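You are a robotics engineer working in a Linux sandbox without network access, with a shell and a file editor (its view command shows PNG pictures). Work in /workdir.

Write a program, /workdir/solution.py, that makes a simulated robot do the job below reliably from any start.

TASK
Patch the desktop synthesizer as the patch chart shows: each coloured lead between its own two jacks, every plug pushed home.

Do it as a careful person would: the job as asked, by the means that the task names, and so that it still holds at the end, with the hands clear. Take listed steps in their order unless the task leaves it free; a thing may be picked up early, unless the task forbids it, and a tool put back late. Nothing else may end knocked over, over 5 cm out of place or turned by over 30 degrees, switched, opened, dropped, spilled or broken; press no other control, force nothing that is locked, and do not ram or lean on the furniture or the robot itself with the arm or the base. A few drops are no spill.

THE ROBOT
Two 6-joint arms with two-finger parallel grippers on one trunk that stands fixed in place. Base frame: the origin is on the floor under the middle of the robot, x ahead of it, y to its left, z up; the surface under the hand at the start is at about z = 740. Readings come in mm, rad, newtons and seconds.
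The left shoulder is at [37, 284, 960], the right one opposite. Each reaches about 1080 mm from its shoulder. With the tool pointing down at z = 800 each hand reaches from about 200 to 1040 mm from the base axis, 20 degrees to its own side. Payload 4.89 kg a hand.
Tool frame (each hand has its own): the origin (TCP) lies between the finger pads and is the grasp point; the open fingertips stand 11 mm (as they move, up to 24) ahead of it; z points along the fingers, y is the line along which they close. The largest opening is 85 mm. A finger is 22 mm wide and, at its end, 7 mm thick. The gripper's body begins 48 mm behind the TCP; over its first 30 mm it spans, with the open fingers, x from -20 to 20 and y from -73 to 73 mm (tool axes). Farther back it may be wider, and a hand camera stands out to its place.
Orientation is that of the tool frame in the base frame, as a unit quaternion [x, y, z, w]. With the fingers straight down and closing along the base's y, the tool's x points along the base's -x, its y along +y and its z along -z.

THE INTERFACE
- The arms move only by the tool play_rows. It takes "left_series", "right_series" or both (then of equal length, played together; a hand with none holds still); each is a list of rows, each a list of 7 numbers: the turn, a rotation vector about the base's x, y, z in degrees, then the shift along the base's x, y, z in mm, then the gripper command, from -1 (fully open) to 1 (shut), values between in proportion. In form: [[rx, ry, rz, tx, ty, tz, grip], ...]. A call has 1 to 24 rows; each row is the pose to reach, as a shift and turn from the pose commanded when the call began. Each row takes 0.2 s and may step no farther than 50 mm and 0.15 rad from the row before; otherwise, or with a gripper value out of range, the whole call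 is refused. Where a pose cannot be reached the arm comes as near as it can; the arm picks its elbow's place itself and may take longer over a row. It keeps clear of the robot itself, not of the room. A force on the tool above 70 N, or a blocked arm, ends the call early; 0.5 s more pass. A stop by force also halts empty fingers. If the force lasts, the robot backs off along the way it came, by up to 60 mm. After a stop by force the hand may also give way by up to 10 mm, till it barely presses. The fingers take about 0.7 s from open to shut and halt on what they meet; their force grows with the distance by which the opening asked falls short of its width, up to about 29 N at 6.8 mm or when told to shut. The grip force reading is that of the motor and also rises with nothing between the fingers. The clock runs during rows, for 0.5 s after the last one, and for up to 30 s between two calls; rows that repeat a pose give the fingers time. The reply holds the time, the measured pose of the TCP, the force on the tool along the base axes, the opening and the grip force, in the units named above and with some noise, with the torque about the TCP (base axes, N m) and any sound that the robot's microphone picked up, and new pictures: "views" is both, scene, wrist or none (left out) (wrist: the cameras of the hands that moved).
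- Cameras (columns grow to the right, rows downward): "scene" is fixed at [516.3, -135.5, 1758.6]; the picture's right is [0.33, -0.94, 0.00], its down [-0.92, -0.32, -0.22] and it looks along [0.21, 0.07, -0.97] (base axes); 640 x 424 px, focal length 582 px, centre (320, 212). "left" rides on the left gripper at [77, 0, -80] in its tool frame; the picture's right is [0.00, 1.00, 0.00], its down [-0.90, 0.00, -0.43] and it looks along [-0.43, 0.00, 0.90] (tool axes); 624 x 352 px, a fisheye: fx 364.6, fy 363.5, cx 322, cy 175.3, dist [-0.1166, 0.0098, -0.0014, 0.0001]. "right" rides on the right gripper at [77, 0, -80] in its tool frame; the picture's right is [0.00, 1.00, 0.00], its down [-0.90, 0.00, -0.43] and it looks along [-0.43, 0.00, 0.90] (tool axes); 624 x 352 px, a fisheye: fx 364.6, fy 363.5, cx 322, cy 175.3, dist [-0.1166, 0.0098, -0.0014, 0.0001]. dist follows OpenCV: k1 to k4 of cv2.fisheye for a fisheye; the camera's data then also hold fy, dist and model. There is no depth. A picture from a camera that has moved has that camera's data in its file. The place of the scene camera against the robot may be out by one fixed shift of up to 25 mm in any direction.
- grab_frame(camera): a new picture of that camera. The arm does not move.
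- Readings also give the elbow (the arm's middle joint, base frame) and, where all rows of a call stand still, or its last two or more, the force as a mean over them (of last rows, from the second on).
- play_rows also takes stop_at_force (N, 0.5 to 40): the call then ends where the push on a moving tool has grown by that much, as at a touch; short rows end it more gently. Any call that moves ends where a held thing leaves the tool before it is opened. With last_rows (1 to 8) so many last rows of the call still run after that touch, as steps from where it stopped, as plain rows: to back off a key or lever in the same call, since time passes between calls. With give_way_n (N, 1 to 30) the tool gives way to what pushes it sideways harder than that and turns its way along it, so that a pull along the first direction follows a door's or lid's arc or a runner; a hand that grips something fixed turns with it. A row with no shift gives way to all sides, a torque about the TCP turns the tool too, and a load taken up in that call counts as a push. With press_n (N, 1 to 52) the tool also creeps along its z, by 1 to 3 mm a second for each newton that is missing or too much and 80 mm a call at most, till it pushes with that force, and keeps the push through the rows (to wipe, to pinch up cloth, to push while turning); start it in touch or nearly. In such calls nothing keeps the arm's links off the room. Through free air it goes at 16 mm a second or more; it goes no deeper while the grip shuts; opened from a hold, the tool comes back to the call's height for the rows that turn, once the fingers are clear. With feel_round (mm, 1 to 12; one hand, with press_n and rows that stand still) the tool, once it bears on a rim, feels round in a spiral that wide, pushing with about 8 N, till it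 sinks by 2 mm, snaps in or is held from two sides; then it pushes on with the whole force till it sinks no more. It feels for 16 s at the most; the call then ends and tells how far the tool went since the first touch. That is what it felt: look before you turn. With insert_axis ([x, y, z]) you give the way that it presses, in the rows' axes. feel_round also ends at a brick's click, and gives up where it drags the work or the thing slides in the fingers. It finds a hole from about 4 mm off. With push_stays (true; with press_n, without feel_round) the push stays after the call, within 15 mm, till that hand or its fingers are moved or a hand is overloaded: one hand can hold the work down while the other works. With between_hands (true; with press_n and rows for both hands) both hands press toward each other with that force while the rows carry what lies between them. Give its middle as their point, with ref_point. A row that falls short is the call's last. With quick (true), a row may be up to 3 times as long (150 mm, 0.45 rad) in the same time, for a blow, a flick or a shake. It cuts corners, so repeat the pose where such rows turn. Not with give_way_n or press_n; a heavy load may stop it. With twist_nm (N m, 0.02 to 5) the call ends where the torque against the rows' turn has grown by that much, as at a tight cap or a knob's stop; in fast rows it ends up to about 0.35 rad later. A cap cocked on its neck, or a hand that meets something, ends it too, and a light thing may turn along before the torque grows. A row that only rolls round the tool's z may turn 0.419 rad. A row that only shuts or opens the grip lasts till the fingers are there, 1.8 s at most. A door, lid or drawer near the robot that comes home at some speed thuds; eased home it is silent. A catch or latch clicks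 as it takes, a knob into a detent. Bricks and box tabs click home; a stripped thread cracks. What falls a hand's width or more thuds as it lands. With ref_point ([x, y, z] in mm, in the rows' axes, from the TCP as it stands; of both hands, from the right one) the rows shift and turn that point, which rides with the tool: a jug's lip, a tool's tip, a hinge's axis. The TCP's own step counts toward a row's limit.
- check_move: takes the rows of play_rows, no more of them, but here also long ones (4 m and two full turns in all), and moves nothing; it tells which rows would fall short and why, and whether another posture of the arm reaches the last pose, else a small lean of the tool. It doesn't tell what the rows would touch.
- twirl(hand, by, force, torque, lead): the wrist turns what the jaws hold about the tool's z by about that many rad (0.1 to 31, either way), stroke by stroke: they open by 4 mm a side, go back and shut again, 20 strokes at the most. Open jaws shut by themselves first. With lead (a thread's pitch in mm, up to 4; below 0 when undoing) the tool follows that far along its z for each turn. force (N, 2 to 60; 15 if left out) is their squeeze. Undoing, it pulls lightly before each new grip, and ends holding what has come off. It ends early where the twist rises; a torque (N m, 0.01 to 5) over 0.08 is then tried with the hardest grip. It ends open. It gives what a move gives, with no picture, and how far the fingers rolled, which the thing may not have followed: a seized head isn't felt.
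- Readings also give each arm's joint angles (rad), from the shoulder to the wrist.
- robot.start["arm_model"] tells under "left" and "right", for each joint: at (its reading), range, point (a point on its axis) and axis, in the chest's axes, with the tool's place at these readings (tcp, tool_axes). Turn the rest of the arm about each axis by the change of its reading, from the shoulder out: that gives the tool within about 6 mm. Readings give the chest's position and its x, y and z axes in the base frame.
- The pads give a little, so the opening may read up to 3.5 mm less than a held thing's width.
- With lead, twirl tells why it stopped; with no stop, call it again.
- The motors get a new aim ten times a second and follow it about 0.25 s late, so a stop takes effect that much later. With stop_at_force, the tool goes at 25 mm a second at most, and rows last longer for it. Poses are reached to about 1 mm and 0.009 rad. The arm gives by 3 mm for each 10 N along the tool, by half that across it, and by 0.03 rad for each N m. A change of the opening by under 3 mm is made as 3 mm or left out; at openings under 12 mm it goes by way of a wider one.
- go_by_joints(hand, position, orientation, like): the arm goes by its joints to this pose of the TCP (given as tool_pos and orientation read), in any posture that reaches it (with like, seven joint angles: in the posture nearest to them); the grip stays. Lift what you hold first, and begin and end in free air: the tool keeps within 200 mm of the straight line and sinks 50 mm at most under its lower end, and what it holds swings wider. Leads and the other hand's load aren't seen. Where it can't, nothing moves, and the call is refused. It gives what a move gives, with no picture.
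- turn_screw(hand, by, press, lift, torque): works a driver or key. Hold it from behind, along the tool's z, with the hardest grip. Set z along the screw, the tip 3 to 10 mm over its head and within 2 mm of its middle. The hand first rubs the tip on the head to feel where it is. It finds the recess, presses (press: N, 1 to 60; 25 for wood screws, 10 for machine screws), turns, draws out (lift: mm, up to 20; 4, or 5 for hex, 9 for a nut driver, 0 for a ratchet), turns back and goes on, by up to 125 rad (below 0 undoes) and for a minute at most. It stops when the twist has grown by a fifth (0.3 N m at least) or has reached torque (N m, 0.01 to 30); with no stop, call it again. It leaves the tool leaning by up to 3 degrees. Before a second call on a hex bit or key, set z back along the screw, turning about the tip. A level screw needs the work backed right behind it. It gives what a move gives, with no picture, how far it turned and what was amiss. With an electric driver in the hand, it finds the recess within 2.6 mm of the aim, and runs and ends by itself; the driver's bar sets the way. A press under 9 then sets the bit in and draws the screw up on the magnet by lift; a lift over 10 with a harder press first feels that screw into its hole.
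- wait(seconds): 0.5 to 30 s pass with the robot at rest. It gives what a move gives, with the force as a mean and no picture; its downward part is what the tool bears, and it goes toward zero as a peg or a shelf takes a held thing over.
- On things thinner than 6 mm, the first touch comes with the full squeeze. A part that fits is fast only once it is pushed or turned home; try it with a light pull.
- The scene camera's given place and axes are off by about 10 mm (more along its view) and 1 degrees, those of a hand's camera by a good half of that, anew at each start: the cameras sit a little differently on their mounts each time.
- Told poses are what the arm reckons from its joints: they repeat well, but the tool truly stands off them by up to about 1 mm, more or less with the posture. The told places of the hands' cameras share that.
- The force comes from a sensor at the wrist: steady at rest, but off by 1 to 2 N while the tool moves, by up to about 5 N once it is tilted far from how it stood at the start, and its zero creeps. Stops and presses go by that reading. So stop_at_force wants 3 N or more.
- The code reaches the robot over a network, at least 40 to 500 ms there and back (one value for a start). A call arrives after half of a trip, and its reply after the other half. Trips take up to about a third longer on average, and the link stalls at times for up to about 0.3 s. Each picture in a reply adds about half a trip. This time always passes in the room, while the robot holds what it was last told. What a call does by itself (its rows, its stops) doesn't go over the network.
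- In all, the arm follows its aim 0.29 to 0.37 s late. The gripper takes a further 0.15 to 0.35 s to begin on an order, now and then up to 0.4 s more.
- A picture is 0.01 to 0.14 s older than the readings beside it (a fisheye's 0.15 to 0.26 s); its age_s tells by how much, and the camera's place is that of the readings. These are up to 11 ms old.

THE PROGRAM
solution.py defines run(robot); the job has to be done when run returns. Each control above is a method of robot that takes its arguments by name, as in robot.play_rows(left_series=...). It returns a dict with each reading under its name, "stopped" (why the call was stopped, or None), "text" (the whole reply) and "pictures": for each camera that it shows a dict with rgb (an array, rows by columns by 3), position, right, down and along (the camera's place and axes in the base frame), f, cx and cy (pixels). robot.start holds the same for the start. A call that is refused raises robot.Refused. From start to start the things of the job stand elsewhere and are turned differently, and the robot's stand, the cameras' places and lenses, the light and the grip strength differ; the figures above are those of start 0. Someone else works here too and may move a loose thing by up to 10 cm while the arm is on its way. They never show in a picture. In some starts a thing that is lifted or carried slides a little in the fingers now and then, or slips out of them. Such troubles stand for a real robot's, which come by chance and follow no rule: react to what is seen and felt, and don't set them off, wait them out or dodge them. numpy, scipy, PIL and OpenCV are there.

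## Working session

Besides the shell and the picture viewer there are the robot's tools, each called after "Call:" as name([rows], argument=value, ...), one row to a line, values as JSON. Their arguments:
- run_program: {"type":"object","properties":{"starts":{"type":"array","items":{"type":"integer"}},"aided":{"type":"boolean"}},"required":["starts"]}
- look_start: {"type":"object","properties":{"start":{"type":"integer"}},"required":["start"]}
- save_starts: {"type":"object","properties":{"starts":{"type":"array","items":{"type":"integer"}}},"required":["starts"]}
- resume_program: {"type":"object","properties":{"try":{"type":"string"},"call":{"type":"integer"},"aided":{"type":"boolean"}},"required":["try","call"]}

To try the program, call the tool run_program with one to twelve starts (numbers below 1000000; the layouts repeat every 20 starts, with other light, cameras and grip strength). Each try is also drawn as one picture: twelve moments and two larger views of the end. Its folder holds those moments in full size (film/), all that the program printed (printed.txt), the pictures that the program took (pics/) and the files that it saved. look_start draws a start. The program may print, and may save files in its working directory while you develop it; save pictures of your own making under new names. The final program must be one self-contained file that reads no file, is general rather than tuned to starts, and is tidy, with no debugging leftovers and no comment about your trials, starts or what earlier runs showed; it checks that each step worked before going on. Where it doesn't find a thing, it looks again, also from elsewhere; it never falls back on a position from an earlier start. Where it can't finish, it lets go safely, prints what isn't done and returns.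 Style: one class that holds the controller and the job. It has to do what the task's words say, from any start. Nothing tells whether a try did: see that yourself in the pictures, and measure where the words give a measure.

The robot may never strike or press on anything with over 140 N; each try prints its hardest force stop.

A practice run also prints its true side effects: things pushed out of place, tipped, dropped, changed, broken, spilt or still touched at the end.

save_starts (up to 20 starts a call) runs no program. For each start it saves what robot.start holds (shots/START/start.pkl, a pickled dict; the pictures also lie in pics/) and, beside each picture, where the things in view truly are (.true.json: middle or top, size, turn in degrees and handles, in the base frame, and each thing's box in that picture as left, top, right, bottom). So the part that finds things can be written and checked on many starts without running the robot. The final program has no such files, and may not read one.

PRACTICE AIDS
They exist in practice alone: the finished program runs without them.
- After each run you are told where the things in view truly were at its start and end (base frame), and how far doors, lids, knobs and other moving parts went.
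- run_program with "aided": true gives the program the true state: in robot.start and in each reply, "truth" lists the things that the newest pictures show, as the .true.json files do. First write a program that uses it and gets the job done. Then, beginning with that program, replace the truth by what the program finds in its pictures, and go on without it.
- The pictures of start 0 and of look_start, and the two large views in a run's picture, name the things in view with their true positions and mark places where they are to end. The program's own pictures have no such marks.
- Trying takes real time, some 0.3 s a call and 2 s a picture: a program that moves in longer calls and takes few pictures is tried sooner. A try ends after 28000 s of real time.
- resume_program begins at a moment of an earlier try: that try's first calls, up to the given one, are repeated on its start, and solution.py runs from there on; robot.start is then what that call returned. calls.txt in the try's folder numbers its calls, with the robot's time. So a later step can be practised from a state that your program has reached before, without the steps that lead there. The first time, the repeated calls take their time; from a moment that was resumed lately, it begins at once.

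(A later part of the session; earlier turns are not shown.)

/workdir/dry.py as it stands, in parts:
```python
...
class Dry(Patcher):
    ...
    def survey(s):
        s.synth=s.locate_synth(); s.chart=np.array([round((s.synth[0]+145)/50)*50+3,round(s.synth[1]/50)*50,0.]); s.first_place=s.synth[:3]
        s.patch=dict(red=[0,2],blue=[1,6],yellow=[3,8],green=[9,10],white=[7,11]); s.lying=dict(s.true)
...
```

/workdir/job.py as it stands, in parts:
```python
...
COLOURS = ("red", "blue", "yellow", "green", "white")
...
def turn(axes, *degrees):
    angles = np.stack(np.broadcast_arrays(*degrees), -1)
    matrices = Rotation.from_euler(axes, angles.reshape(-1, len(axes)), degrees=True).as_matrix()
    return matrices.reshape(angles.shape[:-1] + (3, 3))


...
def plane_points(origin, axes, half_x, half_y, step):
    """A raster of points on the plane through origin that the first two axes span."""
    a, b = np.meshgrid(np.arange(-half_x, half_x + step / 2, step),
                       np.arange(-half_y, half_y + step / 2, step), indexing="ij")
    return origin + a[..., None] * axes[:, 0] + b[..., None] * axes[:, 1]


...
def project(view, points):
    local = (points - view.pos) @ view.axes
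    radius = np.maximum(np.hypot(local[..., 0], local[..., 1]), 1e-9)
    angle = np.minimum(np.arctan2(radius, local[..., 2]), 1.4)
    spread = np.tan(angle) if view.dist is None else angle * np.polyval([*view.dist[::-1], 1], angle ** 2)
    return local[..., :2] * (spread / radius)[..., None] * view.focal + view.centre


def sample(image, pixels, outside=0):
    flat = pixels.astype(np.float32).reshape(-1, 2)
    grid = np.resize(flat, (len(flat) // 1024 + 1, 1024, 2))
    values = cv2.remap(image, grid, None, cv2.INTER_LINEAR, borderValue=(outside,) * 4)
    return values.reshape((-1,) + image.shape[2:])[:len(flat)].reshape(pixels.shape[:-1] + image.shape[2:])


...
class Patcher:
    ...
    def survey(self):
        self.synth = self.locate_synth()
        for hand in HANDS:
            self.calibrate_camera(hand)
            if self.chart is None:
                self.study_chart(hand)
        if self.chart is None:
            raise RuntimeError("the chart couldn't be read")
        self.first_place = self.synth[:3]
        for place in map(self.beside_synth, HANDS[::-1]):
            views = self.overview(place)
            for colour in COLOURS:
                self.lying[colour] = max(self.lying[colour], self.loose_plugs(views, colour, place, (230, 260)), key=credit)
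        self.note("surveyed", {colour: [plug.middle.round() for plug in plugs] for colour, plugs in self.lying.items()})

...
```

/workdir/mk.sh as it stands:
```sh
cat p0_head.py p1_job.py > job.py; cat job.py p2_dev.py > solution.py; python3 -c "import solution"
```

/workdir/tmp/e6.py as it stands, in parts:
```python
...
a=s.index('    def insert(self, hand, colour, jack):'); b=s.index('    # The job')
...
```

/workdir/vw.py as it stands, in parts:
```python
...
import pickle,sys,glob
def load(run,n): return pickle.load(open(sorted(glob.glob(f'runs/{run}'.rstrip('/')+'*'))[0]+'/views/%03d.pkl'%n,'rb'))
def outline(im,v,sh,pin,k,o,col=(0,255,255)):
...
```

```bash
cd /workdir && cat p2_dev.py; cat p3_res.py; cat tmp/ed.py; cat dry.py; cat t24.py; cat t20.py; ls runs | tail -40
```

```text
# ---- development hooks ----
import pickle, time, traceback, os
LIMIT=12
np.set_printoptions(precision=2, suppress=True, linewidth=200)
def fmt(w):
    if isinstance(w, SimpleNamespace):
        if hasattr(w,'score'): return 'mid %s head %.0f el %.1f sc %.2f %s'%(w.middle.round(1),np.degrees(np.arctan2(w.pin[1],w.pin[0]))%360,np.degrees(np.arcsin(w.pin[2])),w.score,w.scores)+(' free z %.1f el %.1f sc %.2f'%(w.free.middle[2],np.degrees(np.arcsin(w.free.pin[2])),w.free.score) if hasattr(w,'free') else '')
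        if hasattr(w,'slant'): return '%s slant %s depth %s side_z %.2f cost %.1f'%(w.hand,w.slant,w.depth,w.side[2],w.cost)
        if hasattr(w,'shoulder'): return 'hold %s %.1f'%(w.shoulder.round(1),np.degrees(np.arctan2(w.pin[2],w.pin[0])))
    if isinstance(w,list): return str(np.array(w))
    if isinstance(w,(float,np.floating)): return '%.2f'%w
    return str(w)
class Spy:
    def __init__(s,r): s.r=r; s.start=r.start; s.Refused=r.Refused; s.n=0; s.truth={}; s.clock=0
    def __getattr__(s,name):
        def call(**k):
            rep=getattr(s.r,name)(**k); s.n+=1; s.clock=rep.get('clock',s.clock)
            if rep.get('truth') is not None: s.truth=rep['truth']
            return rep
        return call
class Dev(Patcher):
    def __init__(s,robot):
        super().__init__(Spy(robot)); s.f=open('notes.txt','w'); s.nv=0; os.makedirs('views',exist_ok=True)
    def note(s,*words):
        if words[0]=='seat' and s.robot.truth:
            h=[h for h in HANDS if s.hold[h]][0]; s.robot.grab_frame(camera=h); T=[x for x in s.robot.truth if 'plug' in x['name']]
            if T: x=min(T,key=lambda x:length(x['centre']-s.pose(h)[0])); words=('  seat z',x['centre'][2],'tilt',x['tilt'])
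        t='[%d|%.0f|v%d] '%(s.robot.n,s.robot.clock,s.nv)+' '.join(map(fmt,words))
        p=[w for w in words if isinstance(w,SimpleNamespace) and hasattr(w,'score')]
        T=[x for x in s.robot.truth if 'plug' in x['name']]
        if p and T:
            c=p[0].shoulder-10*p[0].pin; x=min(T,key=lambda x:length(x['centre']-c)); e=c-x['centre']
            t+=' || %s along %.1f side %.1f z %.1f tilt %s'%(x['name'][:3],e@p[0].pin,np.cross(p[0].pin,e)[2],e[2],x['tilt'])
        s.f.write(t+'\n'); s.f.flush()
    def view(s,hand,distance):
        v=super().view(hand,distance); s.nv+=1
        d=SimpleNamespace(**{k:x for k,x in vars(v).items() if k!='told'}); d.hand=hand; d.tool=s.pose(hand); d.truth=s.robot.truth; d.hold=s.hold[hand]; d.synth=s.synth; d.call=s.robot.n; d.opening=s.readings[hand+'_opening']; d.plugged=set(s.plugged); d.chart=s.chart
        pickle.dump(d,open('views/%03d.pkl'%s.nv,'wb')); return v
    def attempt(s,step,*a):
        try: step(*a)
        except KeyboardInterrupt: raise
        except Exception as e:
            if not isinstance(e,RuntimeError): s.note(traceback.format_exc())
            s.note('TROUBLE',step.__name__,e); s.troubles=getattr(s,'troubles',0)+1; print(str(e)[:50])
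            if s.troubles>=LIMIT: raise KeyboardInterrupt('too many')
            return False
        return True
    def play(s,hand,poses,rest=0,picture=False,**o):
        try: r=super().play(hand,poses,rest,picture,**o)
        except RuntimeError as e: s.note('PLAY',e); raise
        if picture and s.hold[hand] is not None:
            T=[x for x in s.robot.truth if 'plug' in x['name']]; tcp,ax=s.pose(hand); h=s.hold[hand]
            if T:
                c=tcp+ax@(h.shoulder-10*h.pin); x=min(T,key=lambda x:length(x['centre']-c))
                s.note('    held truth',x['name'][:3],'true-est',np.array(x['centre'])-c,'tilt',x['tilt'],'yaw',x['yaw'],'est tilt %.1f'%np.degrees(np.arccos(abs((ax@h.pin)[2]))),'open',s.readings[hand+'_opening'])
        return r
    def advance(s,colour):
        pickle.dump({k:getattr(s,k) for k in ('mount','cast','synth','chart','patch','plugged','lying','first_place','opening')},open('state_%d.pkl'%s.robot.n,'wb'))
        s.note('==== advance',colour)
        return super().advance(colour)
def run(robot):
    d=Dev(robot); t=time.time()
    try: d.work()
    except BaseException: d.note(traceback.format_exc()); print(traceback.format_exc()[-60:])
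    print('clock',d.robot.clock,'real',round(time.time()-t))


# ---- resume harness ----
import re, glob
CASES=eval(open('/workdir/tmp/cases.txt').read())
def run(robot):
    clock=robot.start['clock']
    for tr,call in CASES:
        d='/workdir/runs/'+tr
        t=float([l for l in open(d+'/calls.txt') if l.split()[0]==str(call)][0].split()[1])
        if abs(t-clock)<0.3: break
    else: raise SystemExit('no case')
    sts=sorted(int(re.findall(r'state_(\d+)',f)[0]) for f in glob.glob(d+'/state_*.pkl')); st=max(n for n in sts if n<=call)
    D=Dev(robot); vars(D).update(pickle.load(open(f'{d}/state_{st}.pkl','rb')))
    L=[l for l in open(d+'/notes.txt') if l.startswith('[') and '|' in l and int(l[1:].split('|')[0])<=call]
    colour=[l for l in L if '==== advance' in l][-1].split()[-1]
    t0=time.time()
    if st==call:
        for _ in range(4):
            n=len(D.plugged)
            if not D.attempt(D.advance,colour): D.attempt(D.recover,colour)
            if len(D.plugged)>n: break
    else:
        hand=[l for l in L if '] grasp ' in l][-1].split('grasp ')[1].split()[0]
        m=re.search(r'hold \[(.*?)\] (\S+)',[l for l in L if '] closed ' in l][-1]); a=np.radians(float(m[2]))
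        D.hold[hand]=SimpleNamespace(shoulder=np.array(list(map(float,m[1].split()))),pin=np.array([np.cos(a),0,np.sin(a)]),taken_at=D.pose(hand))
        D.opening[hand]=SHUT; D.taken_from=plug_at(D.beside_synth(hand),-UP)
        D.anchor=next((jack_points(D.synth)[j]+34*UP for j in D.seated(colour)),None)
        jack=JACKS.index(eval(re.search(r'\(.*?\)',[l for l in L if '] insert ' in l][-1])[0]))
        D.attempt(D.insert,hand,colour,jack)
    D.attempt(D.inspect)
    print(*[l.split(']',1)[1].strip()[:30] for l in open('notes.txt') if 'pushed' in l or 'seat z' in l or 'felt' in l],sep='; ')
import re
def sub(path, old, new):
    s=open(path).read(); assert s.count(old)==1,(s.count(old),old[:60]); open(path,'w').write(s.replace(old,new))
def method(name, new, path='p1_job.py', indent='    '):
    s=open(path).read()
    m=re.search(r'^%sdef %s\(.*?(?=^%s(?:def |# )|^\S|\Z)'%(indent,name,indent),s,re.S|re.M) if indent else re.search(r'^def %s\(.*?\n(?=\n\n\S|\Z)'%name,s,re.S|re.M)
    assert m,name
    tail=re.search(r'\n*$',m[0])[0]
    open(path,'w').write(s[:m.start()]+(new.strip('\n')+tail if new else '')+s[m.end():])
"""kinematic dry run of the planning on all layouts"""
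from job import *
import pickle,sys,traceback
from plan_view import things
np.set_printoptions(precision=0,suppress=True,linewidth=200)
class Fake:
    class Refused(Exception): pass
    def __init__(s,k):
        s.start=pickle.load(open(f'shots/{k}/start.pkl','rb')); s.r=dict(s.start); s.t=0
    def play_rows(s,**k):
        r=dict(s.r); s.t+=0.7
        for h in HANDS:
            rows=k.get(h+'_series')
            if not rows: continue
            a=np.array([[0]*7]+rows,float); assert len(rows)<=24
            d=length(np.diff(a[:,3:6],axis=0)); assert d.max()<=50
            R=Rotation.from_rotvec(np.radians(a[:,:3])); assert (R[1:]*R[:-1].inv()).magnitude().max()<=0.15
            s.t+=np.maximum(0.2,d/25 if 'stop_at_force' in k else 0).sum() if 'stop_at_force' in k else 0.2*len(rows)
            r[h+'_tool_pos']=np.array(r[h+'_tool_pos'])+a[-1,3:6]; r[h+'_orientation']=(R[-1]*Rotation.from_quat(r[h+'_orientation'])).as_quat()
            r[h+'_opening']=max((1-a[-1,6])*42.5,11.5)
        r['stopped']=None; r['text']='snap'; s.r=r; return r
class Dry(Patcher):
    def __init__(s,k):
        super().__init__(Fake(k)); s.k=k; s.log=[]
        s.true={c:[plug_at(np.array(x['centre'])+10*p,p,score=.9,credit=.9) for x in things(k) if x['name']==c+' mini plug' for p in [turn('z',x['yaw']+90)[:,0]]] for c in COLOURS}
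    def note(s,*w):
        if w[0].strip() in('route',):
            if w[1]<-3: s.log.append('route%.0f%s'%(w[1],w[2]))
            else: s.log.append('%d/%d'%w[2])
        if w[0]=='place': s.log.append('place%s@%d r%.1f'%(((w[1]-s.synth[:3])@turn('z',s.synth[3]))[:2].round().astype(int),w[2],w[6]))
        if w[0] in('draw','free from foot'): s.log.append(w[0])
        if w[0]=='grasp': s.log.append('%s%d%s'%(w[1].hand[0],w[1].slant,'' if w[1].direct else 'MOVE'))
    def view(s,hand,d): return None
    def survey(s):
        s.synth=s.locate_synth(); s.chart=np.array([round((s.synth[0]+145)/50)*50+3,round(s.synth[1]/50)*50,0.]); s.first_place=s.synth[:3]
        s.patch=dict(red=[0,2],blue=[1,6],yellow=[3,8],green=[9,10],white=[7,11]); s.lying=dict(s.true)
    def search(s,c):
        s.log.append('\n   '+c); s.overview(np.mean([p.middle for p in s.lying[c]],0)); s.desk_views=[None]
        for p in s.lying[c]: p.score=.9
        return s.lying[c]
    def examine(s,hand,c,plug):
        above=unit(UP+[-.3,0,0]); across=unit(np.cross(plug.pin,above))
        for side in(-1,1): s.look(hand,plug.middle,190,above+.8*side*across+.3*UP)
        return plug,[]
    def look_at_synth(s,hand): s.look(hand,s.jack_field(),260,[-.25,0,1],s.synth[3])
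    def force(s,h):
        hold=s.hold[h]
        if hold is None: return np.zeros(3)
        t,a=s.pose(h); return UP*2*max(s.synth[2]-(t+a@hold.shoulder)[2],0)*(abs((a@hold.pin)[2])>0.99)
    def register(s,v,j): return jack_points(s.synth)[j]
    def move_synth(s,by,end): s.synth=s.synth+[*by,0]
    def inspect(s):
        hand="left" if s.synth[1]>0 else "right"; s.look_at_synth(hand)
        for y in(-.5,0,.5): s.look(hand,s.jack_field(),260,turn('z',s.synth[3])@[-.7,y,.65],s.synth[3])
    def attempt(s,step,*a):
        step(*a); return True
import job
def run(k):
    d=Dry(k); x0=d.locate_synth()[0]
    job.open_desk=lambda v,c:None; job.project=lambda v,p,o=project: p if v is None else o(v,p); job.sample=lambda im,p,*a,o=sample: ((p[...,0]>x0-170)&(p[...,0]<x0+100))*1. if im is None else o(im,p,*a)
    job.print=lambda *a:None; job.finger_offset=lambda *a:0.
    try: d.work(); r='ok'
    except Exception as e: r='FAIL '+traceback.format_exc()[-500:]
    return '%d %s t=%.0f %s'%(k,r,d.robot.t,' '.join(d.log) if V or r!='ok' else ' '.join(x for x in d.log if any(w in x for w in('route','MOVE','place','foot'))))
V='-v' in sys.argv
if __name__=='__main__':
    from multiprocessing import Pool
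    ks=[int(a) for a in sys.argv[1:] if a!='-v'] or range(20)
    with Pool(4,maxtasksperchild=1) as P:
        for r in P.imap(run,ks): print(r)
from dry import *
for k in range(0,20):
    d=Dry(k); d.survey(); d.plugged={0,2,9,10}
    out=[]
    for slant in (50,39,27):
        hold=hold_on_plug(slant,5); yaws=d.synth[3]+np.arange(-90,-29,10); mouth=jack_points(d.synth)[8]
        home=[tool_pose(hold,mouth,-UP,turn('z',y)[:,1]) for y in yaws]
        j,_,r=d.margins('right',home,NARROW,d.room()+d.standing_plugs())
        c=d.margins('right',home,NARROW,d.standing_plugs(80))[2]
        y=d.plan_insertion('right',8,hold)
        out.append('s%d j%s c%s -> %s'%(slant,j.round(),c.round(),None if y is None else round(y-d.synth[3])))
    print(k,d.synth.round(),*out,sep='\n    ' if k<3 else ' ') if k<3 else print(k,d.synth.round(),[o.split('->')[1] for o in out],out[0].split(' c')[0])
import sys,pickle,glob,numpy as np
from job import *
# z history of seated plugs
for d in sorted(glob.glob(f'runs/{sys.argv[1]}*')):
    last={}
    for f in sorted(glob.glob(d+'/views/*.pkl')):
        v=pickle.load(open(f,'rb'))
        if v.synth is None: continue
        m=jack_points(v.synth)
        for x in v.truth:
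            if 'plug' in x['name']:
                c=np.array(x['centre']); j=length((m-c)*LEVEL).argmin()
                if j in v.plugged and length((m[j]-c)*LEVEL)<6:
                    if last.get(j,800)!=c[2]: print(d[5:],f[-7:-4],'call',v.call,x['name'],JACKS[j],c[2],x['tilt'])
                    last[j]=c[2]
015_start17
015_start2
015_start3
015_start5
015_start7
015_start8
016_start0
016_start15
016_start17
016_start2
016_start3
016_start5
016_start7
016_start8
017_start21
017_start22
017_start24
017_start26
017_start28
017_start29
017_start30
017_start31
017_start32
017_start33
018_start34
018_start36
018_start38
018_start39
018_start41
018_start43
018_start45
018_start48
018_start49
018_start57
019_start34
020_start34
021_start34
022_start39
023_start22
024_start31
```

```bash
cd /workdir && cat t23.py; python3 t20.py 017; python3 t20.py 018; ls runs/018_start39; cat sm.py; ls tmp | head -50
```

```text
import sys,glob,pickle,numpy as np,cv2
from job import *
# top view (panel-rectified) of the last look_at_synth of each run
ims=[]
for d in sorted(glob.glob('runs/017*')+glob.glob('runs/018*')):
    fs=sorted(glob.glob(d+'/views/*.pkl'))
    v=pickle.load(open(fs[-4],'rb'))
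    P=plane_points(v.synth[:3]+15*UP,turn('z',v.synth[3]),150,200,1.0)[::-1,::-1]
    im=sample(v.rgb,project(v,P))[...,::-1].astype(np.float32)
    im=np.clip((im/np.percentile(im,98))**0.7*255,0,255).astype(np.uint8).copy()
    cv2.putText(im,d[5:],(5,20),0,0.6,(0,255,255),2); ims.append(im)
cv2.imwrite('tmp/a.png',np.vstack([np.hstack(ims[i:i+4]) for i in range(0,20,4)]))
017_start22 063 call 264 blue mini plug (3, 0) 802.0 1
017_start26 068 call 238 yellow mini plug (4, 0) 802.0 2
017_start28 060 call 152 red mini plug (0, 0) 801.0 1
017_start28 094 call 313 blue mini plug (3, 0) 802.0 2
017_start28 111 call 381 blue mini plug (3, 0) 800.0 0
017_start29 023 call 56 red mini plug (1, 0) 801.0 1
017_start29 036 call 99 red mini plug (1, 0) 800.0 1
017_start31 091 call 356 white mini plug (5, 1) 802.0 1
017_start33 103 call 376 white mini plug (3, 1) 801.0 1
018_start34 072 call 272 yellow mini plug (4, 0) 802.0 2
018_start34 093 call 348 yellow mini plug (4, 0) 803.0 2
018_start36 054 call 164 green mini plug (5, 0) 801.0 1
018_start36 078 call 231 green mini plug (5, 0) 800.0 1
018_start38 074 call 259 red mini plug (0, 0) 801.0 1
018_start39 092 call 390 white mini plug (5, 1) 802.0 2
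calls.txt
film
film.png
notes.txt
pics
printed.txt
solution.py
state_122.pkl
state_155.pkl
state_18.pkl
state_187.pkl
state_220.pkl
state_249.pkl
state_279.pkl
state_309.pkl
state_54.pkl
state_83.pkl
views
import sys,re
lines=open(sys.argv[1]+'/notes.txt').read().split('\n')
lo,hi=(int(sys.argv[2]),int(sys.argv[3])) if len(sys.argv)>3 else (0,1e9)
out=[];n=0
for l in lines:
    m=re.match(r'\[(\d+)\|',l)
    if m: n=int(m[1])
    if not lo<=n<=hi: continue
    if any(k in l for k in ('candidate','closed','registered','====','both ways','last look','chart','calibrated',' down ')): continue
    if 'press' in l:
        t=re.search(r'\] (\S+) tip \[(.*?)\] force \[(.*?)\] (\w+)',l); s=' %g>%.1f/%.0fN%s'%(float(t[1]),-float(t[2].split()[2]),float(t[3].split()[2]),'!' if t[4]=='True' else '')
        if out and 'PRESS' in out[-1]: out[-1]=(out[-1]+s)[:200]
        else: out.append(l.split(']')[0]+'] PRESS'+s)
        continue
    l=re.sub(r' free z.*?\|\|',' ||',l); l=re.sub(r' +',' ',l).replace('held truth','H').replace('true-est ','')
    if ' H ' in l and out and (' H ' in out[-1] or 'PRESS' in out[-1]): continue
    out.append(l[:170])
print('\n'.join(out))
a.png
all20a.png
b.png
c.png
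cases.txt
crop.py
e1.py
e2.py
e3.py
e6.py
e7.py
ed.py
f.py
h.py
i.py
p0_v1.py
p0_v2.py
p0_v3.py
p0_v4.py
p0_v5.py
p1_v1.py
p1_v2.py
p1_v3.py
p1_v4.py
p1_v5.py
plans.png
r.py
rect.py
scene0.png
scene12.png
scene16.png
scene4.png
scene8.png
survey.pkl
v.py
w.py
x1.py
```

View /workdir/start0/pics/000_scene.png

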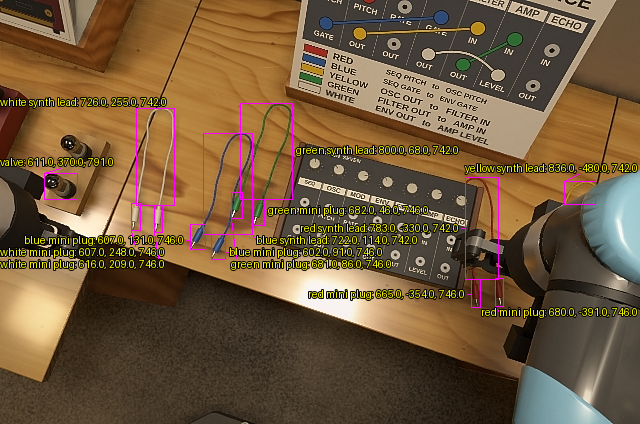

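```bash
cd /workdir && sh mk.sh && python3 t23.py
```

```text
(no output)
```

View /workdir/tmp/a.png

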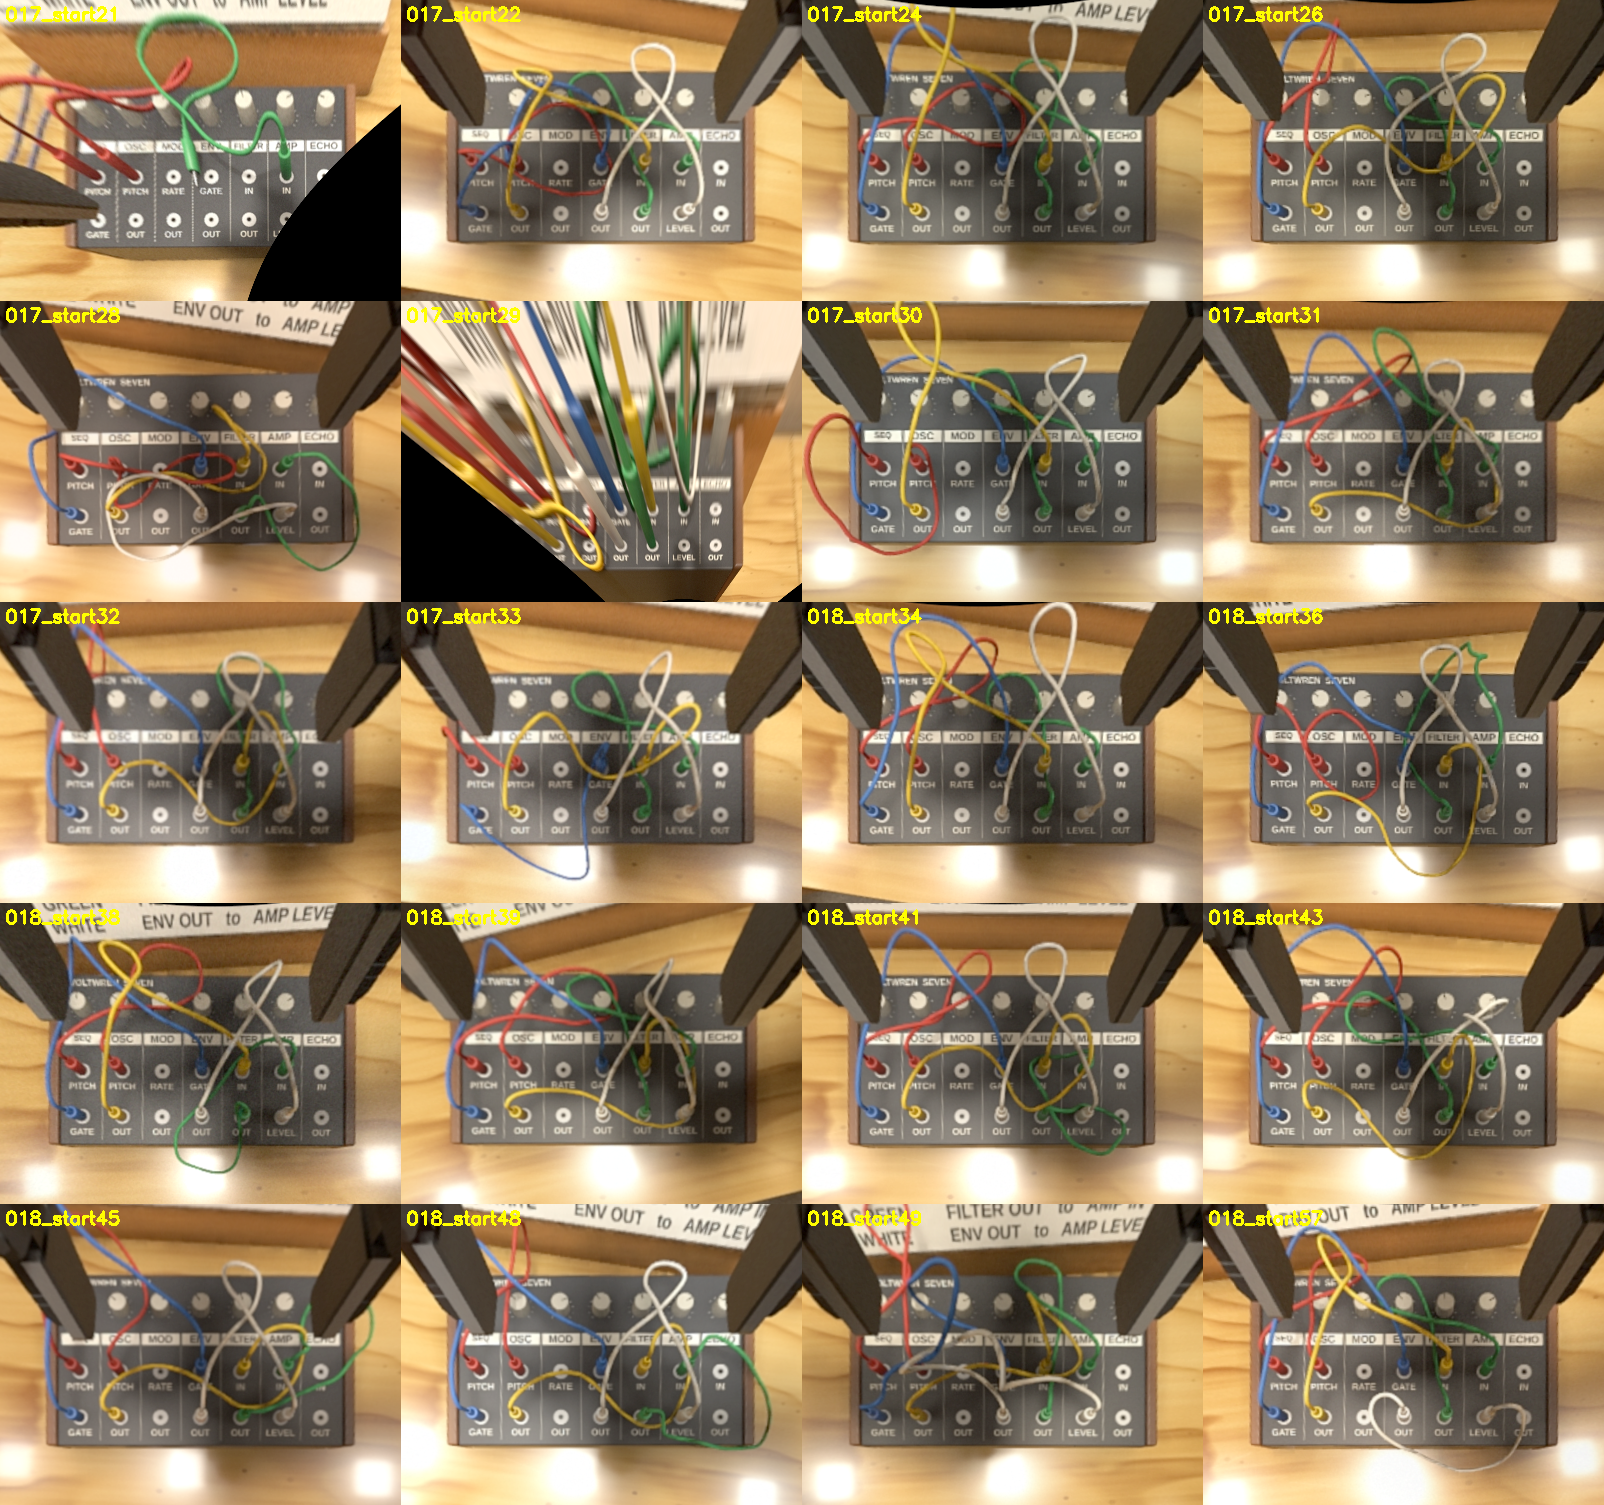

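```bash
cd /workdir && ls runs | cut -c1-3 | uniq -c | tr '\n' ' '; for d in runs/01[3-6]_*; do echo "== $d: $(grep '==== advance' $d/notes.txt | awk '{print $NF}' | cut -c1 | tr -d '\n') | $(tail -n 3 $d/printed.txt | tr '\n' ' ' | cut -c1-100)"; grep -h "TROUBLE\| place " $d/notes.txt | cut -c1-150; done 2>&1 | head -190
```

```text
      1 002       1 003       1 004       1 005       1 006       6 008       1 009       1 010       4 011       8 012       1 013       1 014       8 015       8 016      10 017      10 018       1 019       1 020       1 021       1 022       1 023       1 024 == runs/013_start17:  | RuntimeError: the left hand has no free way  clock 52.1 real 36 
== runs/014_start17:  | clock 78.8 real 75 
== runs/015_start0: rrrrrrggggggbbyywwwwwwrrrrrrggggggb | RuntimeError: a move fell short (None)  clock 1834.9 real 2526 
[31|106|v21] TROUBLE there is no free place for the red plug
[32|113|v21] place [ 690.16 -399.65  745.9 ] 180 bare 1.00 beyond 0.00
[52|170|v28] TROUBLE there is no free place for the red plug
[53|178|v28] place [ 662.07 -431.45  745.9 ] 210 bare 1.00 beyond 0.00
[72|227|v35] TROUBLE there is no free place for the red plug
[73|235|v35] place [ 648.95 -462.32  745.9 ] 210 bare 1.00 beyond 0.00
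[92|283|v42] TROUBLE there is no free place for the red plug
[93|292|v42] place [ 648.95 -462.32  745.9 ] 210 bare 1.00 beyond 0.00
[112|339|v49] TROUBLE there is no free place for the red plug
[113|346|v49] place [ 648.95 -462.32  745.9 ] 210 bare 1.00 beyond 0.00
[132|393|v56] TROUBLE there is no free place for the red plug
[133|402|v56] place [ 648.95 -462.32  745.9 ] 210 bare 1.00 beyond 0.00
[150|444|v63] TROUBLE there is no free place for the green plug
[151|452|v63] place [706.35  67.24 745.9 ] 210 bare 1.00 beyond 0.00
[167|493|v70] TROUBLE there is no free place for the green plug
[168|503|v70] place [707.28  52.27 745.9 ] 210 bare 1.00 beyond 0.00
[186|547|v79] TROUBLE there is no free place for the green plug
[187|555|v79] place [707.28  52.27 745.9 ] 210 bare 1.00 beyond 0.00
[203|594|v86] TROUBLE there is no free place for the green plug
[204|601|v86] place [707.28  52.27 745.9 ] 210 bare 1.00 beyond 0.00
[222|646|v95] TROUBLE there is no free place for the green plug
[223|654|v95] place [707.28  52.27 745.9 ] 210 bare 1.00 beyond 0.00
[241|698|v104] TROUBLE there is no free place for the green plug
[242|705|v104] place [707.28  52.27 745.9 ] 210 bare 1.00 beyond 0.00
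[343|950|v144] TROUBLE the jacks aren't where they were
[344|951|v144] place [622.23 212.32 745.9 ] 180 bare 1.00 beyond 0.00
[360|997|v151] TROUBLE there is no free place for the white plug
[361|1006|v151] place [616.04 200.91 745.9 ] 180 bare 1.00 beyond 0.00
[377|1047|v158] TROUBLE there is no free place for the white plug
[378|1056|v158] place [616.04 200.91 745.9 ] 180 bare 1.00 beyond 0.00
[394|1098|v165] TROUBLE there is no free place for the white plug
[395|1106|v165] place [616.04 200.91 745.9 ] 180 bare 1.00 beyond 0.00
[411|1147|v172] TROUBLE there is no free place for the white plug
[412|1157|v172] place [616.04 200.91 745.9 ] 180 bare 1.00 beyond 0.00
[428|1198|v179] TROUBLE there is no free place for the white plug
[429|1208|v179] place [616.04 200.91 745.9 ] 180 bare 1.00 beyond 0.00
[450|1262|v190] TROUBLE there is no free place for the red plug
[451|1270|v190] place [ 585.78 -501.52  745.9 ] 210 bare 1.00 beyond 0.00
[469|1316|v197] TROUBLE there is no free place for the red plug
[470|1326|v197] place [ 598.61 -493.74  745.9 ] 210 bare 1.00 beyond 0.00
[488|1372|v204] TROUBLE there is no free place for the red plug
[489|1383|v204] place [ 598.61 -493.74  745.9 ] 210 bare 1.00 beyond 0.00
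[507|1431|v211] TROUBLE there is no free place for the red plug
[508|1440|v211] place [ 598.61 -493.74  745.9 ] 210 bare 1.00 beyond 0.00
[526|1486|v218] TROUBLE there is no free place for the red plug
[527|1496|v218] place [ 603.66 -473.14  745.9 ] 210 bare 1.00 beyond 0.00
[545|1542|v225] TROUBLE there is no free place for the red plug
[546|1552|v225] place [ 590.83 -480.92  745.9 ] 210 bare 1.00 beyond 0.00
[565|1600|v234] TROUBLE there is no free place for the green plug
[566|1609|v234] place [709.34  46.99 745.9 ] 210 bare 1.00 beyond 0.00
[584|1654|v243] TROUBLE there is no free place for the green plug
[585|1664|v243] place [709.34  46.99 745.9 ] 210 bare 1.00 beyond 0.00
[599|1698|v250] TROUBLE the fingers met something beside the green plug
[609|1725|v257] TROUBLE the fingers met something beside the green plug
[619|1753|v264] TROUBLE the fingers met something beside the green plug
[629|1780|v271] TROUBLE the fingers met something beside the green plug
[646|1824|v281] TROUBLE a move fell short (stopped in row 3 (right hand): the force on the tool passed its limit at 70 N (the readings are from after 
[647|1826|v281] place [ 637.09 -470.42  745.9 ] 180 bare 1.00 beyond 0.00
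== runs/015_start15: rrrrrrggggggbbyywwwrrrrrrggggggwwwwww | white: the white plug has moved plugged 4 clock 1846.2 real 2559 
[31|97|v21] TROUBLE there is no free place for the red plug
[32|105|v21] place [ 538.41 -241.84  745.9 ] 240 bare 1.00 beyond 0.00
[51|155|v28] TROUBLE there is no free place for the red plug
[52|163|v28] place [ 538.41 -241.84  745.9 ] 240 bare 1.00 beyond 0.00
[71|213|v35] TROUBLE there is no free place for the red plug
[72|221|v35] place [ 538.41 -241.84  745.9 ] 240 bare 1.00 beyond 0.00
[91|271|v42] TROUBLE there is no free place for the red plug
[92|279|v42] place [ 538.41 -241.84  745.9 ] 240 bare 1.00 beyond 0.00
[111|330|v49] TROUBLE there is no free place for the red plug
[112|338|v49] place [ 538.41 -241.84  745.9 ] 240 bare 1.00 beyond 0.00
[131|388|v56] TROUBLE there is no free place for the red plug
[132|398|v56] place [ 538.41 -241.84  745.9 ] 240 bare 1.00 beyond 0.00
[149|439|v63] place [706.65 140.64 745.9 ] 180 bare 1.00 beyond 0.00
[163|471|v69] TROUBLE there is no free place for the green plug
[164|479|v69] place [706.65 140.64 745.9 ] 180 bare 1.00 beyond 0.00
[180|514|v76] TROUBLE there is no free place for the green plug
[181|523|v76] place [706.65 140.64 745.9 ] 180 bare 1.00 beyond 0.00
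[197|560|v83] TROUBLE there is no free place for the green plug
[198|568|v83] place [706.65 140.64 745.9 ] 180 bare 1.00 beyond 0.00
[214|604|v90] TROUBLE there is no free place for the green plug
[215|612|v90] place [706.65 140.64 745.9 ] 180 bare 1.00 beyond 0.00
[231|648|v97] TROUBLE there is no free place for the green plug
[232|656|v97] place [706.65 140.64 745.9 ] 180 bare 1.00 beyond 0.00
[331|877|v134] place [725.18 214.85 745.9 ] 150 bare 1.00 beyond 0.00
[407|1048|v158] TROUBLE there is no free place for the red plug
[408|1058|v158] place [ 538.41 -241.84  745.9 ] 240 bare 1.00 beyond 0.00
[427|1108|v165] TROUBLE there is no free place for the red plug
[428|1118|v165] place [ 538.03 -241.3   745.9 ] 240 bare 1.00 beyond 0.00
[447|1168|v172] TROUBLE there is no free place for the red plug
[448|1178|v172] place [ 538.1  -241.44  745.9 ] 240 bare 1.00 beyond 0.00
[467|1227|v179] TROUBLE there is no free place for the red plug
[468|1236|v179] place [ 538.15 -241.31  745.9 ] 240 bare 1.00 beyond 0.00
[487|1286|v186] TROUBLE there is no free place for the red plug
[488|1296|v186] place [ 538.09 -241.15  745.9 ] 240 bare 1.00 beyond 0.00
[507|1346|v193] TROUBLE there is no free place for the red plug
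[508|1356|v193] place [ 537.52 -241.52  745.9 ] 240 bare 1.00 beyond 0.00
[525|1396|v200] TROUBLE there is no free place for the green plug
[526|1406|v200] place [707.09 140.35 745.9 ] 180 bare 1.00 beyond 0.00
[542|1443|v207] TROUBLE there is no free place for the green plug
[543|1453|v207] place [706.58 139.77 745.9 ] 180 bare 1.00 beyond 0.00
[559|1490|v214] TROUBLE there is no free place for the green plug
[560|1499|v214] place [707.26 140.46 745.9 ] 180 bare 1.00 beyond 0.00
[576|1535|v221] TROUBLE there is no free place for the green plug
[577|1546|v221] place [707.35 140.4  745.9 ] 180 bare 1.00 beyond 0.00
[593|1583|v228] TROUBLE there is no free place for the green plug
[594|1592|v228] place [707.37 140.71 745.9 ] 180 bare 1.00 beyond 0.00
[610|1629|v235] TROUBLE there is no free place for the green plug
[611|1639|v235] place [707.55 140.36 745.9 ] 180 bare 1.00 beyond 0.00
[622|1671|v241] TROUBLE the left hand can't look at [888.  52. 862.]
[631|1704|v250] TROUBLE the white plug has moved
[638|1730|v257] TROUBLE the left hand can't look at [861.  63. 822.]
[647|1765|v266] TROUBLE the white plug has moved
[655|1792|v274] TROUBLE the white plug isn't where it was seen
[664|1825|v283] TROUBLE the white plug has moved
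== runs/015_start17: rrrrrrggggggbbyyywwwwwwrrrrrrggggggwwwwww | white: the white plug isn't where it was seen plugged 4 clock 2025.3 real 2658 
[52|159|v25] TROUBLE there is no free place for the red plug
[54|169|v25] place [ 537.76 -242.95  745.9 ] 150 bare 1.00 beyond 0.00
[72|218|v32] TROUBLE there is no free place for the red plug
[73|226|v32] place [ 537.76 -242.95  745.9 ] 150 bare 1.00 beyond 0.00
[94|281|v45] TROUBLE no red plug can be found
[109|324|v58] TROUBLE no red plug can be found
[124|366|v71] TROUBLE no red plug can be found
[135|396|v78] TROUBLE there is no free place for the green plug
[136|403|v78] place [688.02 252.65 745.9 ] 180 bare 1.00 beyond 0.00
[152|442|v85] TROUBLE there is no free place for the green plug
[153|450|v85] place [688.02 252.65 745.9 ] 180 bare 1.00 beyond 0.00
[169|488|v92] TROUBLE there is no free place for the green plug
[170|497|v92] place [688.02 252.65 745.9 ] 180 bare 1.00 beyond 0.00
[186|535|v99] TROUBLE there is no free place for the green plug
[187|543|v99] place [688.02 252.65 745.9 ] 180 bare 1.00 beyond 0.00
[203|582|v106] TROUBLE there is no free place for the green plug
[204|589|v106] place [688.02 252.65 745.9 ] 180 bare 1.00 beyond 0.00
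[220|627|v113] TROUBLE there is no free place for the green plug
[221|636|v113] place [688.02 252.65 745.9 ] 180 bare 1.00 beyond 0.00
[307|832|v141] place [ 681.31 -305.54  745.9 ] 180 bare 1.00 beyond -46.66
[340|922|v158] TROUBLE the white plug isn't where it was seen
[353|968|v169] TROUBLE the white plug isn't where it was seen
[366|1015|v180] TROUBLE the white plug isn't where it was seen
[379|1061|v191] TROUBLE the white plug isn't where it was seen
[392|1106|v202] TROUBLE the white plug isn't where it was seen
[405|1151|v213] TROUBLE the white plug isn't where it was seen
[425|1209|v230] TROUBLE no red plug can be found
[440|1252|v243] TROUBLE no red plug can be found
[455|1296|v256] TROUBLE no red plug can be found
[470|1339|v269] TROUBLE no red plug can be found
[485|1383|v282] TROUBLE no red plug can be found
[500|1426|v295] TROUBLE no red plug can be found
[511|1457|v302] TROUBLE there is no free place for the green plug
[512|1467|v302] place [697.54 206.18 745.9 ] 210 bare 1.00 beyond 0.00
[528|1507|v309] TROUBLE there is no free place for the green plug
[529|1517|v309] place [697.54 206.18 745.9 ] 210 bare 1.00 beyond 0.00
[545|1556|v316] TROUBLE there is no free place for the green plug
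[546|1566|v316] place [697.54 206.18 745.9 ] 210 bare 1.00 beyond 0.00
[562|1606|v323] TROUBLE there is no free place for the green plug
[563|1615|v323] place [697.54 206.18 745.9 ] 210 bare 1.00 beyond 0.00
[579|1654|v330] TROUBLE there is no free place for the green plug
[580|1665|v330] place [698.3  204.83 745.9 ] 210 bare 1.00 beyond 0.00
[596|1704|v337] TROUBLE there is no free place for the green plug
[597|1714|v337] place [698.3  204.83 745.9 ] 210 bare 1.00 beyond 0.00
[614|1765|v348] TROUBLE the white plug isn't where it was seen
[627|1812|v359] TROUBLE the white plug isn't where it was seen
[640|1859|v370] TROUBLE the white plug isn't where it was seen
[653|1905|v381] TROUBLE the white plug isn't where it was seen
[666|1953|v392] TROUBLE the white plug isn't where it was seen
[679|1999|v403] TROUBLE the white plug isn't where it was seen
== runs/015_start2: rrrrrrggggggbbbyyyyyywwrrrrrrggggggyyyyyywwwwww | white: the fingers didn't close on the white plug alone plugged 2 clock 2662.8 real 3333 
[30|99|v22] TROUBLE there is no free place for the red plug
[31|107|v22] place [ 659.29 -228.35  745.9 ] 150 bare 1.00 beyond 0.00
[49|153|v31] TROUBLE there is no free place for the red plug
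[50|160|v31] place [ 659.29 -228.35  745.9 ] 150 bare 1.00 beyond 0.00
[66|199|v38] TROUBLE there is no free place for the red plug
[67|208|v38] place [ 659.29 -228.35  745.9 ] 150 bare 1.00 beyond 0.00
[83|247|v45] TROUBLE there is no free place for the red plug
[84|255|v45] place [ 659.29 -228.35  745.9 ] 150 bare 1.00 beyond 0.00
[100|294|v52] TROUBLE there is no free place for the red plug
[101|302|v52] place [ 659.29 -228.35  745.9 ] 150 bare 1.00 beyond 0.00
[117|341|v59] TROUBLE there is no free place for the red plug
[118|349|v59] place [ 659.29 -228.35  745.9 ] 150 bare 1.00 beyond 0.00
[135|394|v66] TROUBLE there is no free place for the green plug
[136|402|v66] place [657.35 348.71 745.9 ] 180 bare 1.00 beyond 0.00
[154|451|v73] TROUBLE there is no free place for the green plug
[155|460|v73] place [672.15 351.1  745.9 ] 180 bare 1.00 beyond 0.00
[173|509|v80] TROUBLE there is no free place for the green plug
[174|517|v80] place [674.54 336.29 745.9 ] 180 bare 1.00 beyond 0.00
[192|566|v87] TROUBLE there is no free place for the green plug
[193|575|v87] place [666.9  289.48 745.9 ] 210 bare 1.00 beyond 0.00
[211|626|v94] TROUBLE there is no free place for the green plug
[212|634|v94] place [634.9  299.51 745.9 ] 210 bare 1.00 beyond 0.00
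```

```bash
cd /workdir && for d in runs/01[678]_*; do echo "== $d: $(grep '==== advance' $d/notes.txt | awk '{print $NF}' | cut -c1 | tr -d '\n') T=$(grep -c TROUBLE $d/notes.txt) $(tail -n 1 $d/printed.txt)"; done; for d in runs/018_*; do grep -H "TROUBLE" $d/notes.txt | cut -c6-170; done; python3 - <<'E'
from dry import *
for k in range(20):
    d=Dry(k); d.survey(); ax=turn('z',d.synth[3])
    print(k,d.synth.round(),'chart gap',round(d.chart[0]-d.synth[0]),' '.join('%s%s'%(c[0],((np.mean([p.middle for p in d.true[c]],0)-d.synth[:3])@ax)[:2].round().astype(int)) for c in COLOURS))
E
```

```text
== runs/016_start0: rrgggggbbyywwg T=1 clock 1394.8 real 2406
== runs/016_start15: rrgggbbyywwww T=0 clock 1059.7 real 1834
== runs/016_start17: rrrrggbbbyyww T=2 clock 1464.4 real 2680
== runs/016_start2: rrrrrggbbbbbyyyyyw T=4 clock 1544.9 real 2587
== runs/016_start3: rrrrggggbb T=4 clock 1519.1 real 3051
== runs/016_start5: rrrggbbbyywwwww T=2 clock 1216.6 real 2072
== runs/016_start7: rrrgggbbyyww T=0 clock 1138.5 real 1826
== runs/016_start8:  T=2 clock 68.0 real 70
== runs/017_start21: rrgg T=2 clock 480.6 real 839
== runs/017_start22: rrrggbbyyww T=1 clock 1192.5 real 2005
== runs/017_start24: rrggbbyyww T=0 clock 1023.7 real 1687
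== runs/017_start26: rrggbbyyww T=0 clock 1002.5 real 1677
== runs/017_start28: rrrrgggbbbbyyywww T=4 clock 1848.3 real 3162
== runs/017_start29: rrrggbbyyyyywwww T=7 clock 1504.4 real 2751
== runs/017_start30: rrggbbyyww T=0 clock 1053.0 real 1848
== runs/017_start31: rrggbbyyww T=0 clock 1118.0 real 1876
== runs/017_start32: rrggbbyyww T=0 clock 1011.8 real 1679
== runs/017_start33: rrrggbbbyyww T=0 clock 1339.2 real 2323
== runs/018_start34: rrggbbbyyww T=0 clock 1073.0 real 2072
== runs/018_start36: rrgggggbbbyyww T=4 clock 1520.1 real 2883
== runs/018_start38: rrgggbbbbbyyyww T=4 clock 1377.5 real 2685
== runs/018_start39: rrggbbyyww T=0 clock 1173.4 real 2120
== runs/018_start41: rrggbbyyww T=0 clock 1030.4 real 2082
== runs/018_start43: rrggbbyyyww T=1 clock 1103.6 real 2156
== runs/018_start45: rrggggbbyywww T=4 clock 1287.5 real 2367
== runs/018_start48: rrggbbbyyww T=0 clock 1145.2 real 2199
== runs/018_start49: rrggbbyyww T=0 clock 1001.9 real 1920
== runs/018_start57: rrrggbbyyww T=0 clock 1090.5 real 2115
018_start36/notes.txt:[154|454|v53] TROUBLE advance a move fell short (stopped in row 2 (right hand): the force on the tool changed by as much as was asked; the comm
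018_start36/notes.txt:[155|462|v53] TROUBLE lay_down a move fell short (stopped in row 5 (right hand): the force on the tool changed by as much as was asked; the com
018_start36/notes.txt:[184|552|v67] TROUBLE advance there is no free place for the green plug
018_start36/notes.txt:[184|552|v67] TROUBLE lay_down there is no free place for the green plug
018_start38/notes.txt:[145|422|v45] TROUBLE advance the green plug didn't go into its jack
018_start38/notes.txt:[231|675|v65] TROUBLE advance a move fell short (None)
018_start38/notes.txt:[231|675|v65] TROUBLE lay_down there is no free place for the blue plug
018_start38/notes.txt:[255|756|v73] TROUBLE advance the fingers didn't close on the blue plug alone
018_start43/notes.txt:[237|662|v67] TROUBLE advance the fingers met something beside the yellow plug
018_start45/notes.txt:[117|359|v36] TROUBLE advance a move fell short (None)
018_start45/notes.txt:[118|363|v36] TROUBLE lay_down a move fell short (stopped in row 1 (left hand): the force on the tool changed by as much as was asked; the comm
018_start45/notes.txt:[119|364|v36] TROUBLE put_back a move fell short (stopped in row 1 (left hand): the force on the tool changed by as much as was asked; the comm
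018_start45/notes.txt:[137|435|v43] TROUBLE advance a move fell short (None)
0 [ 755. -158.  790.    4.] chart gap 148 r[ -96 -207] b[-127  280] y[ -54 -293] g[-54 229] w[-111  397]
1 [747. -16. 790.   0.] chart gap 156 r[ -34 -212] b[ 15 316] y[ -86 -293] g[ 24 216] w[ -3 408]
2 [633.  62. 790.   9.] chart gap 170 r[  -1 -262] b[-46 303] y[-112 -229] g[ 42 272] w[-19 380]
3 [705. -79. 790.   4.] chart gap 148 r[ -36 -237] b[-98 293] y[-114 -251] g[ 20 224] w[ -6 307]
4 [ 801. -140.  790.    4.] chart gap 152 r[-162 -232] b[ -8 293] y[ -50 -306] g[-102  237] w[-14 370]
5 [ 809. -146.  790.    3.] chart gap 144 r[ -26 -226] b[ 30 299] y[-152 -253] g[-104  257] w[ -2 388]
6 [761. -37. 790.  -1.] chart gap 142 r[ -46 -238] b[-38 299] y[-135 -282] g[-65 205] w[-160  321]
7 [ 771. -102.  790.   -5.] chart gap 132 r[ -19 -235] b[-123  303] y[-117 -283] g[-170  192] w[-155  377]
8 [ 821. -106.  790.    9.] chart gap 132 r[-190 -195] b[ 10 257] y[ -58 -281] g[-128  239] w[-72 330]
9 [775.  30. 790.  -2.] chart gap 128 r[-165 -209] b[-168  271] y[-165 -314] g[-98 210] w[-85 326]
10 [651. -34. 790.   0.] chart gap 152 r[  10 -240] b[-16 287] y[ -96 -252] g[-76 208] w[-109  358]
11 [631. -10. 790.   1.] chart gap 172 r[  41 -222] b[-53 307] y[ -83 -237] g[-42 229] w[-81 391]
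12 [744. -83. 790.  -4.] chart gap 159 r[  33 -199] b[-32 311] y[ -87 -273] g[-108  254] w[-124  347]
13 [791. -74. 790.   8.] chart gap 162 r[-139 -233] b[ 72 284] y[ -70 -317] g[-14 201] w[-95 333]
14 [662. -63. 790.   9.] chart gap 141 r[  31 -236] b[108 244] y[-135 -236] g[ -8 259] w[ 15 396]
15 [ 716. -138.  790.   -3.] chart gap 137 r[-136 -128] b[-176  225] y[-128 -253] g[ -5 215] w[-13 372]
16 [ 744. -131.  790.   -6.] chart gap 159 r[  -9 -202] b[-59 335] y[ -93 -249] g[-22 238] w[-125  313]
17 [705.  11. 790.  -8.] chart gap 148 r[-137 -153] b[-57 296] y[  37 -309] g[-25 212] w[-144  281]
18 [833. -98. 790.  -3.] chart gap 170 r[ -89 -216] b[-27 293] y[  15 -292] g[-101  237] w[-171  319]
19 [787. -80. 790. -15.] chart gap 166 r[  20 -258] b[-149  254] y[  29 -333] g[-97 186] w[-138  341]
```

```bash
cd /workdir && cat > t25.py <<'E'
import sys,glob,pickle,numpy as np,cv2
from job import *
ims=[]
for d in sorted(glob.glob('runs/017*')+glob.glob('runs/018*')):
    n=[l for l in open(d+'/notes.txt') if 'surveyed' in l][0].split('|v')[1].split(']')[0]
    v=pickle.load(open(d+'/views/%03d.pkl'%(int(n)-1),'rb'))
    ax=turn('z',v.synth[3])
    P=plane_points(v.synth[:3]+ax@[0,290,-48],ax,200,160,0.9)[::-1,::-1]
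    im=sample(v.rgb,project(v,P))[...,::-1].astype(np.float32)
    im=np.clip((im/np.percentile(im,98))**0.8*255,0,255).astype(np.uint8).copy()
    cv2.putText(im,d[5:],(5,20),0,0.6,(0,255,255),2); ims.append(im)
cv2.imwrite('tmp/a.png',np.vstack([np.hstack(ims[i:i+5]) for i in range(0,20,5)]))
E
python3 t25.py
```

```text
(no output)
```

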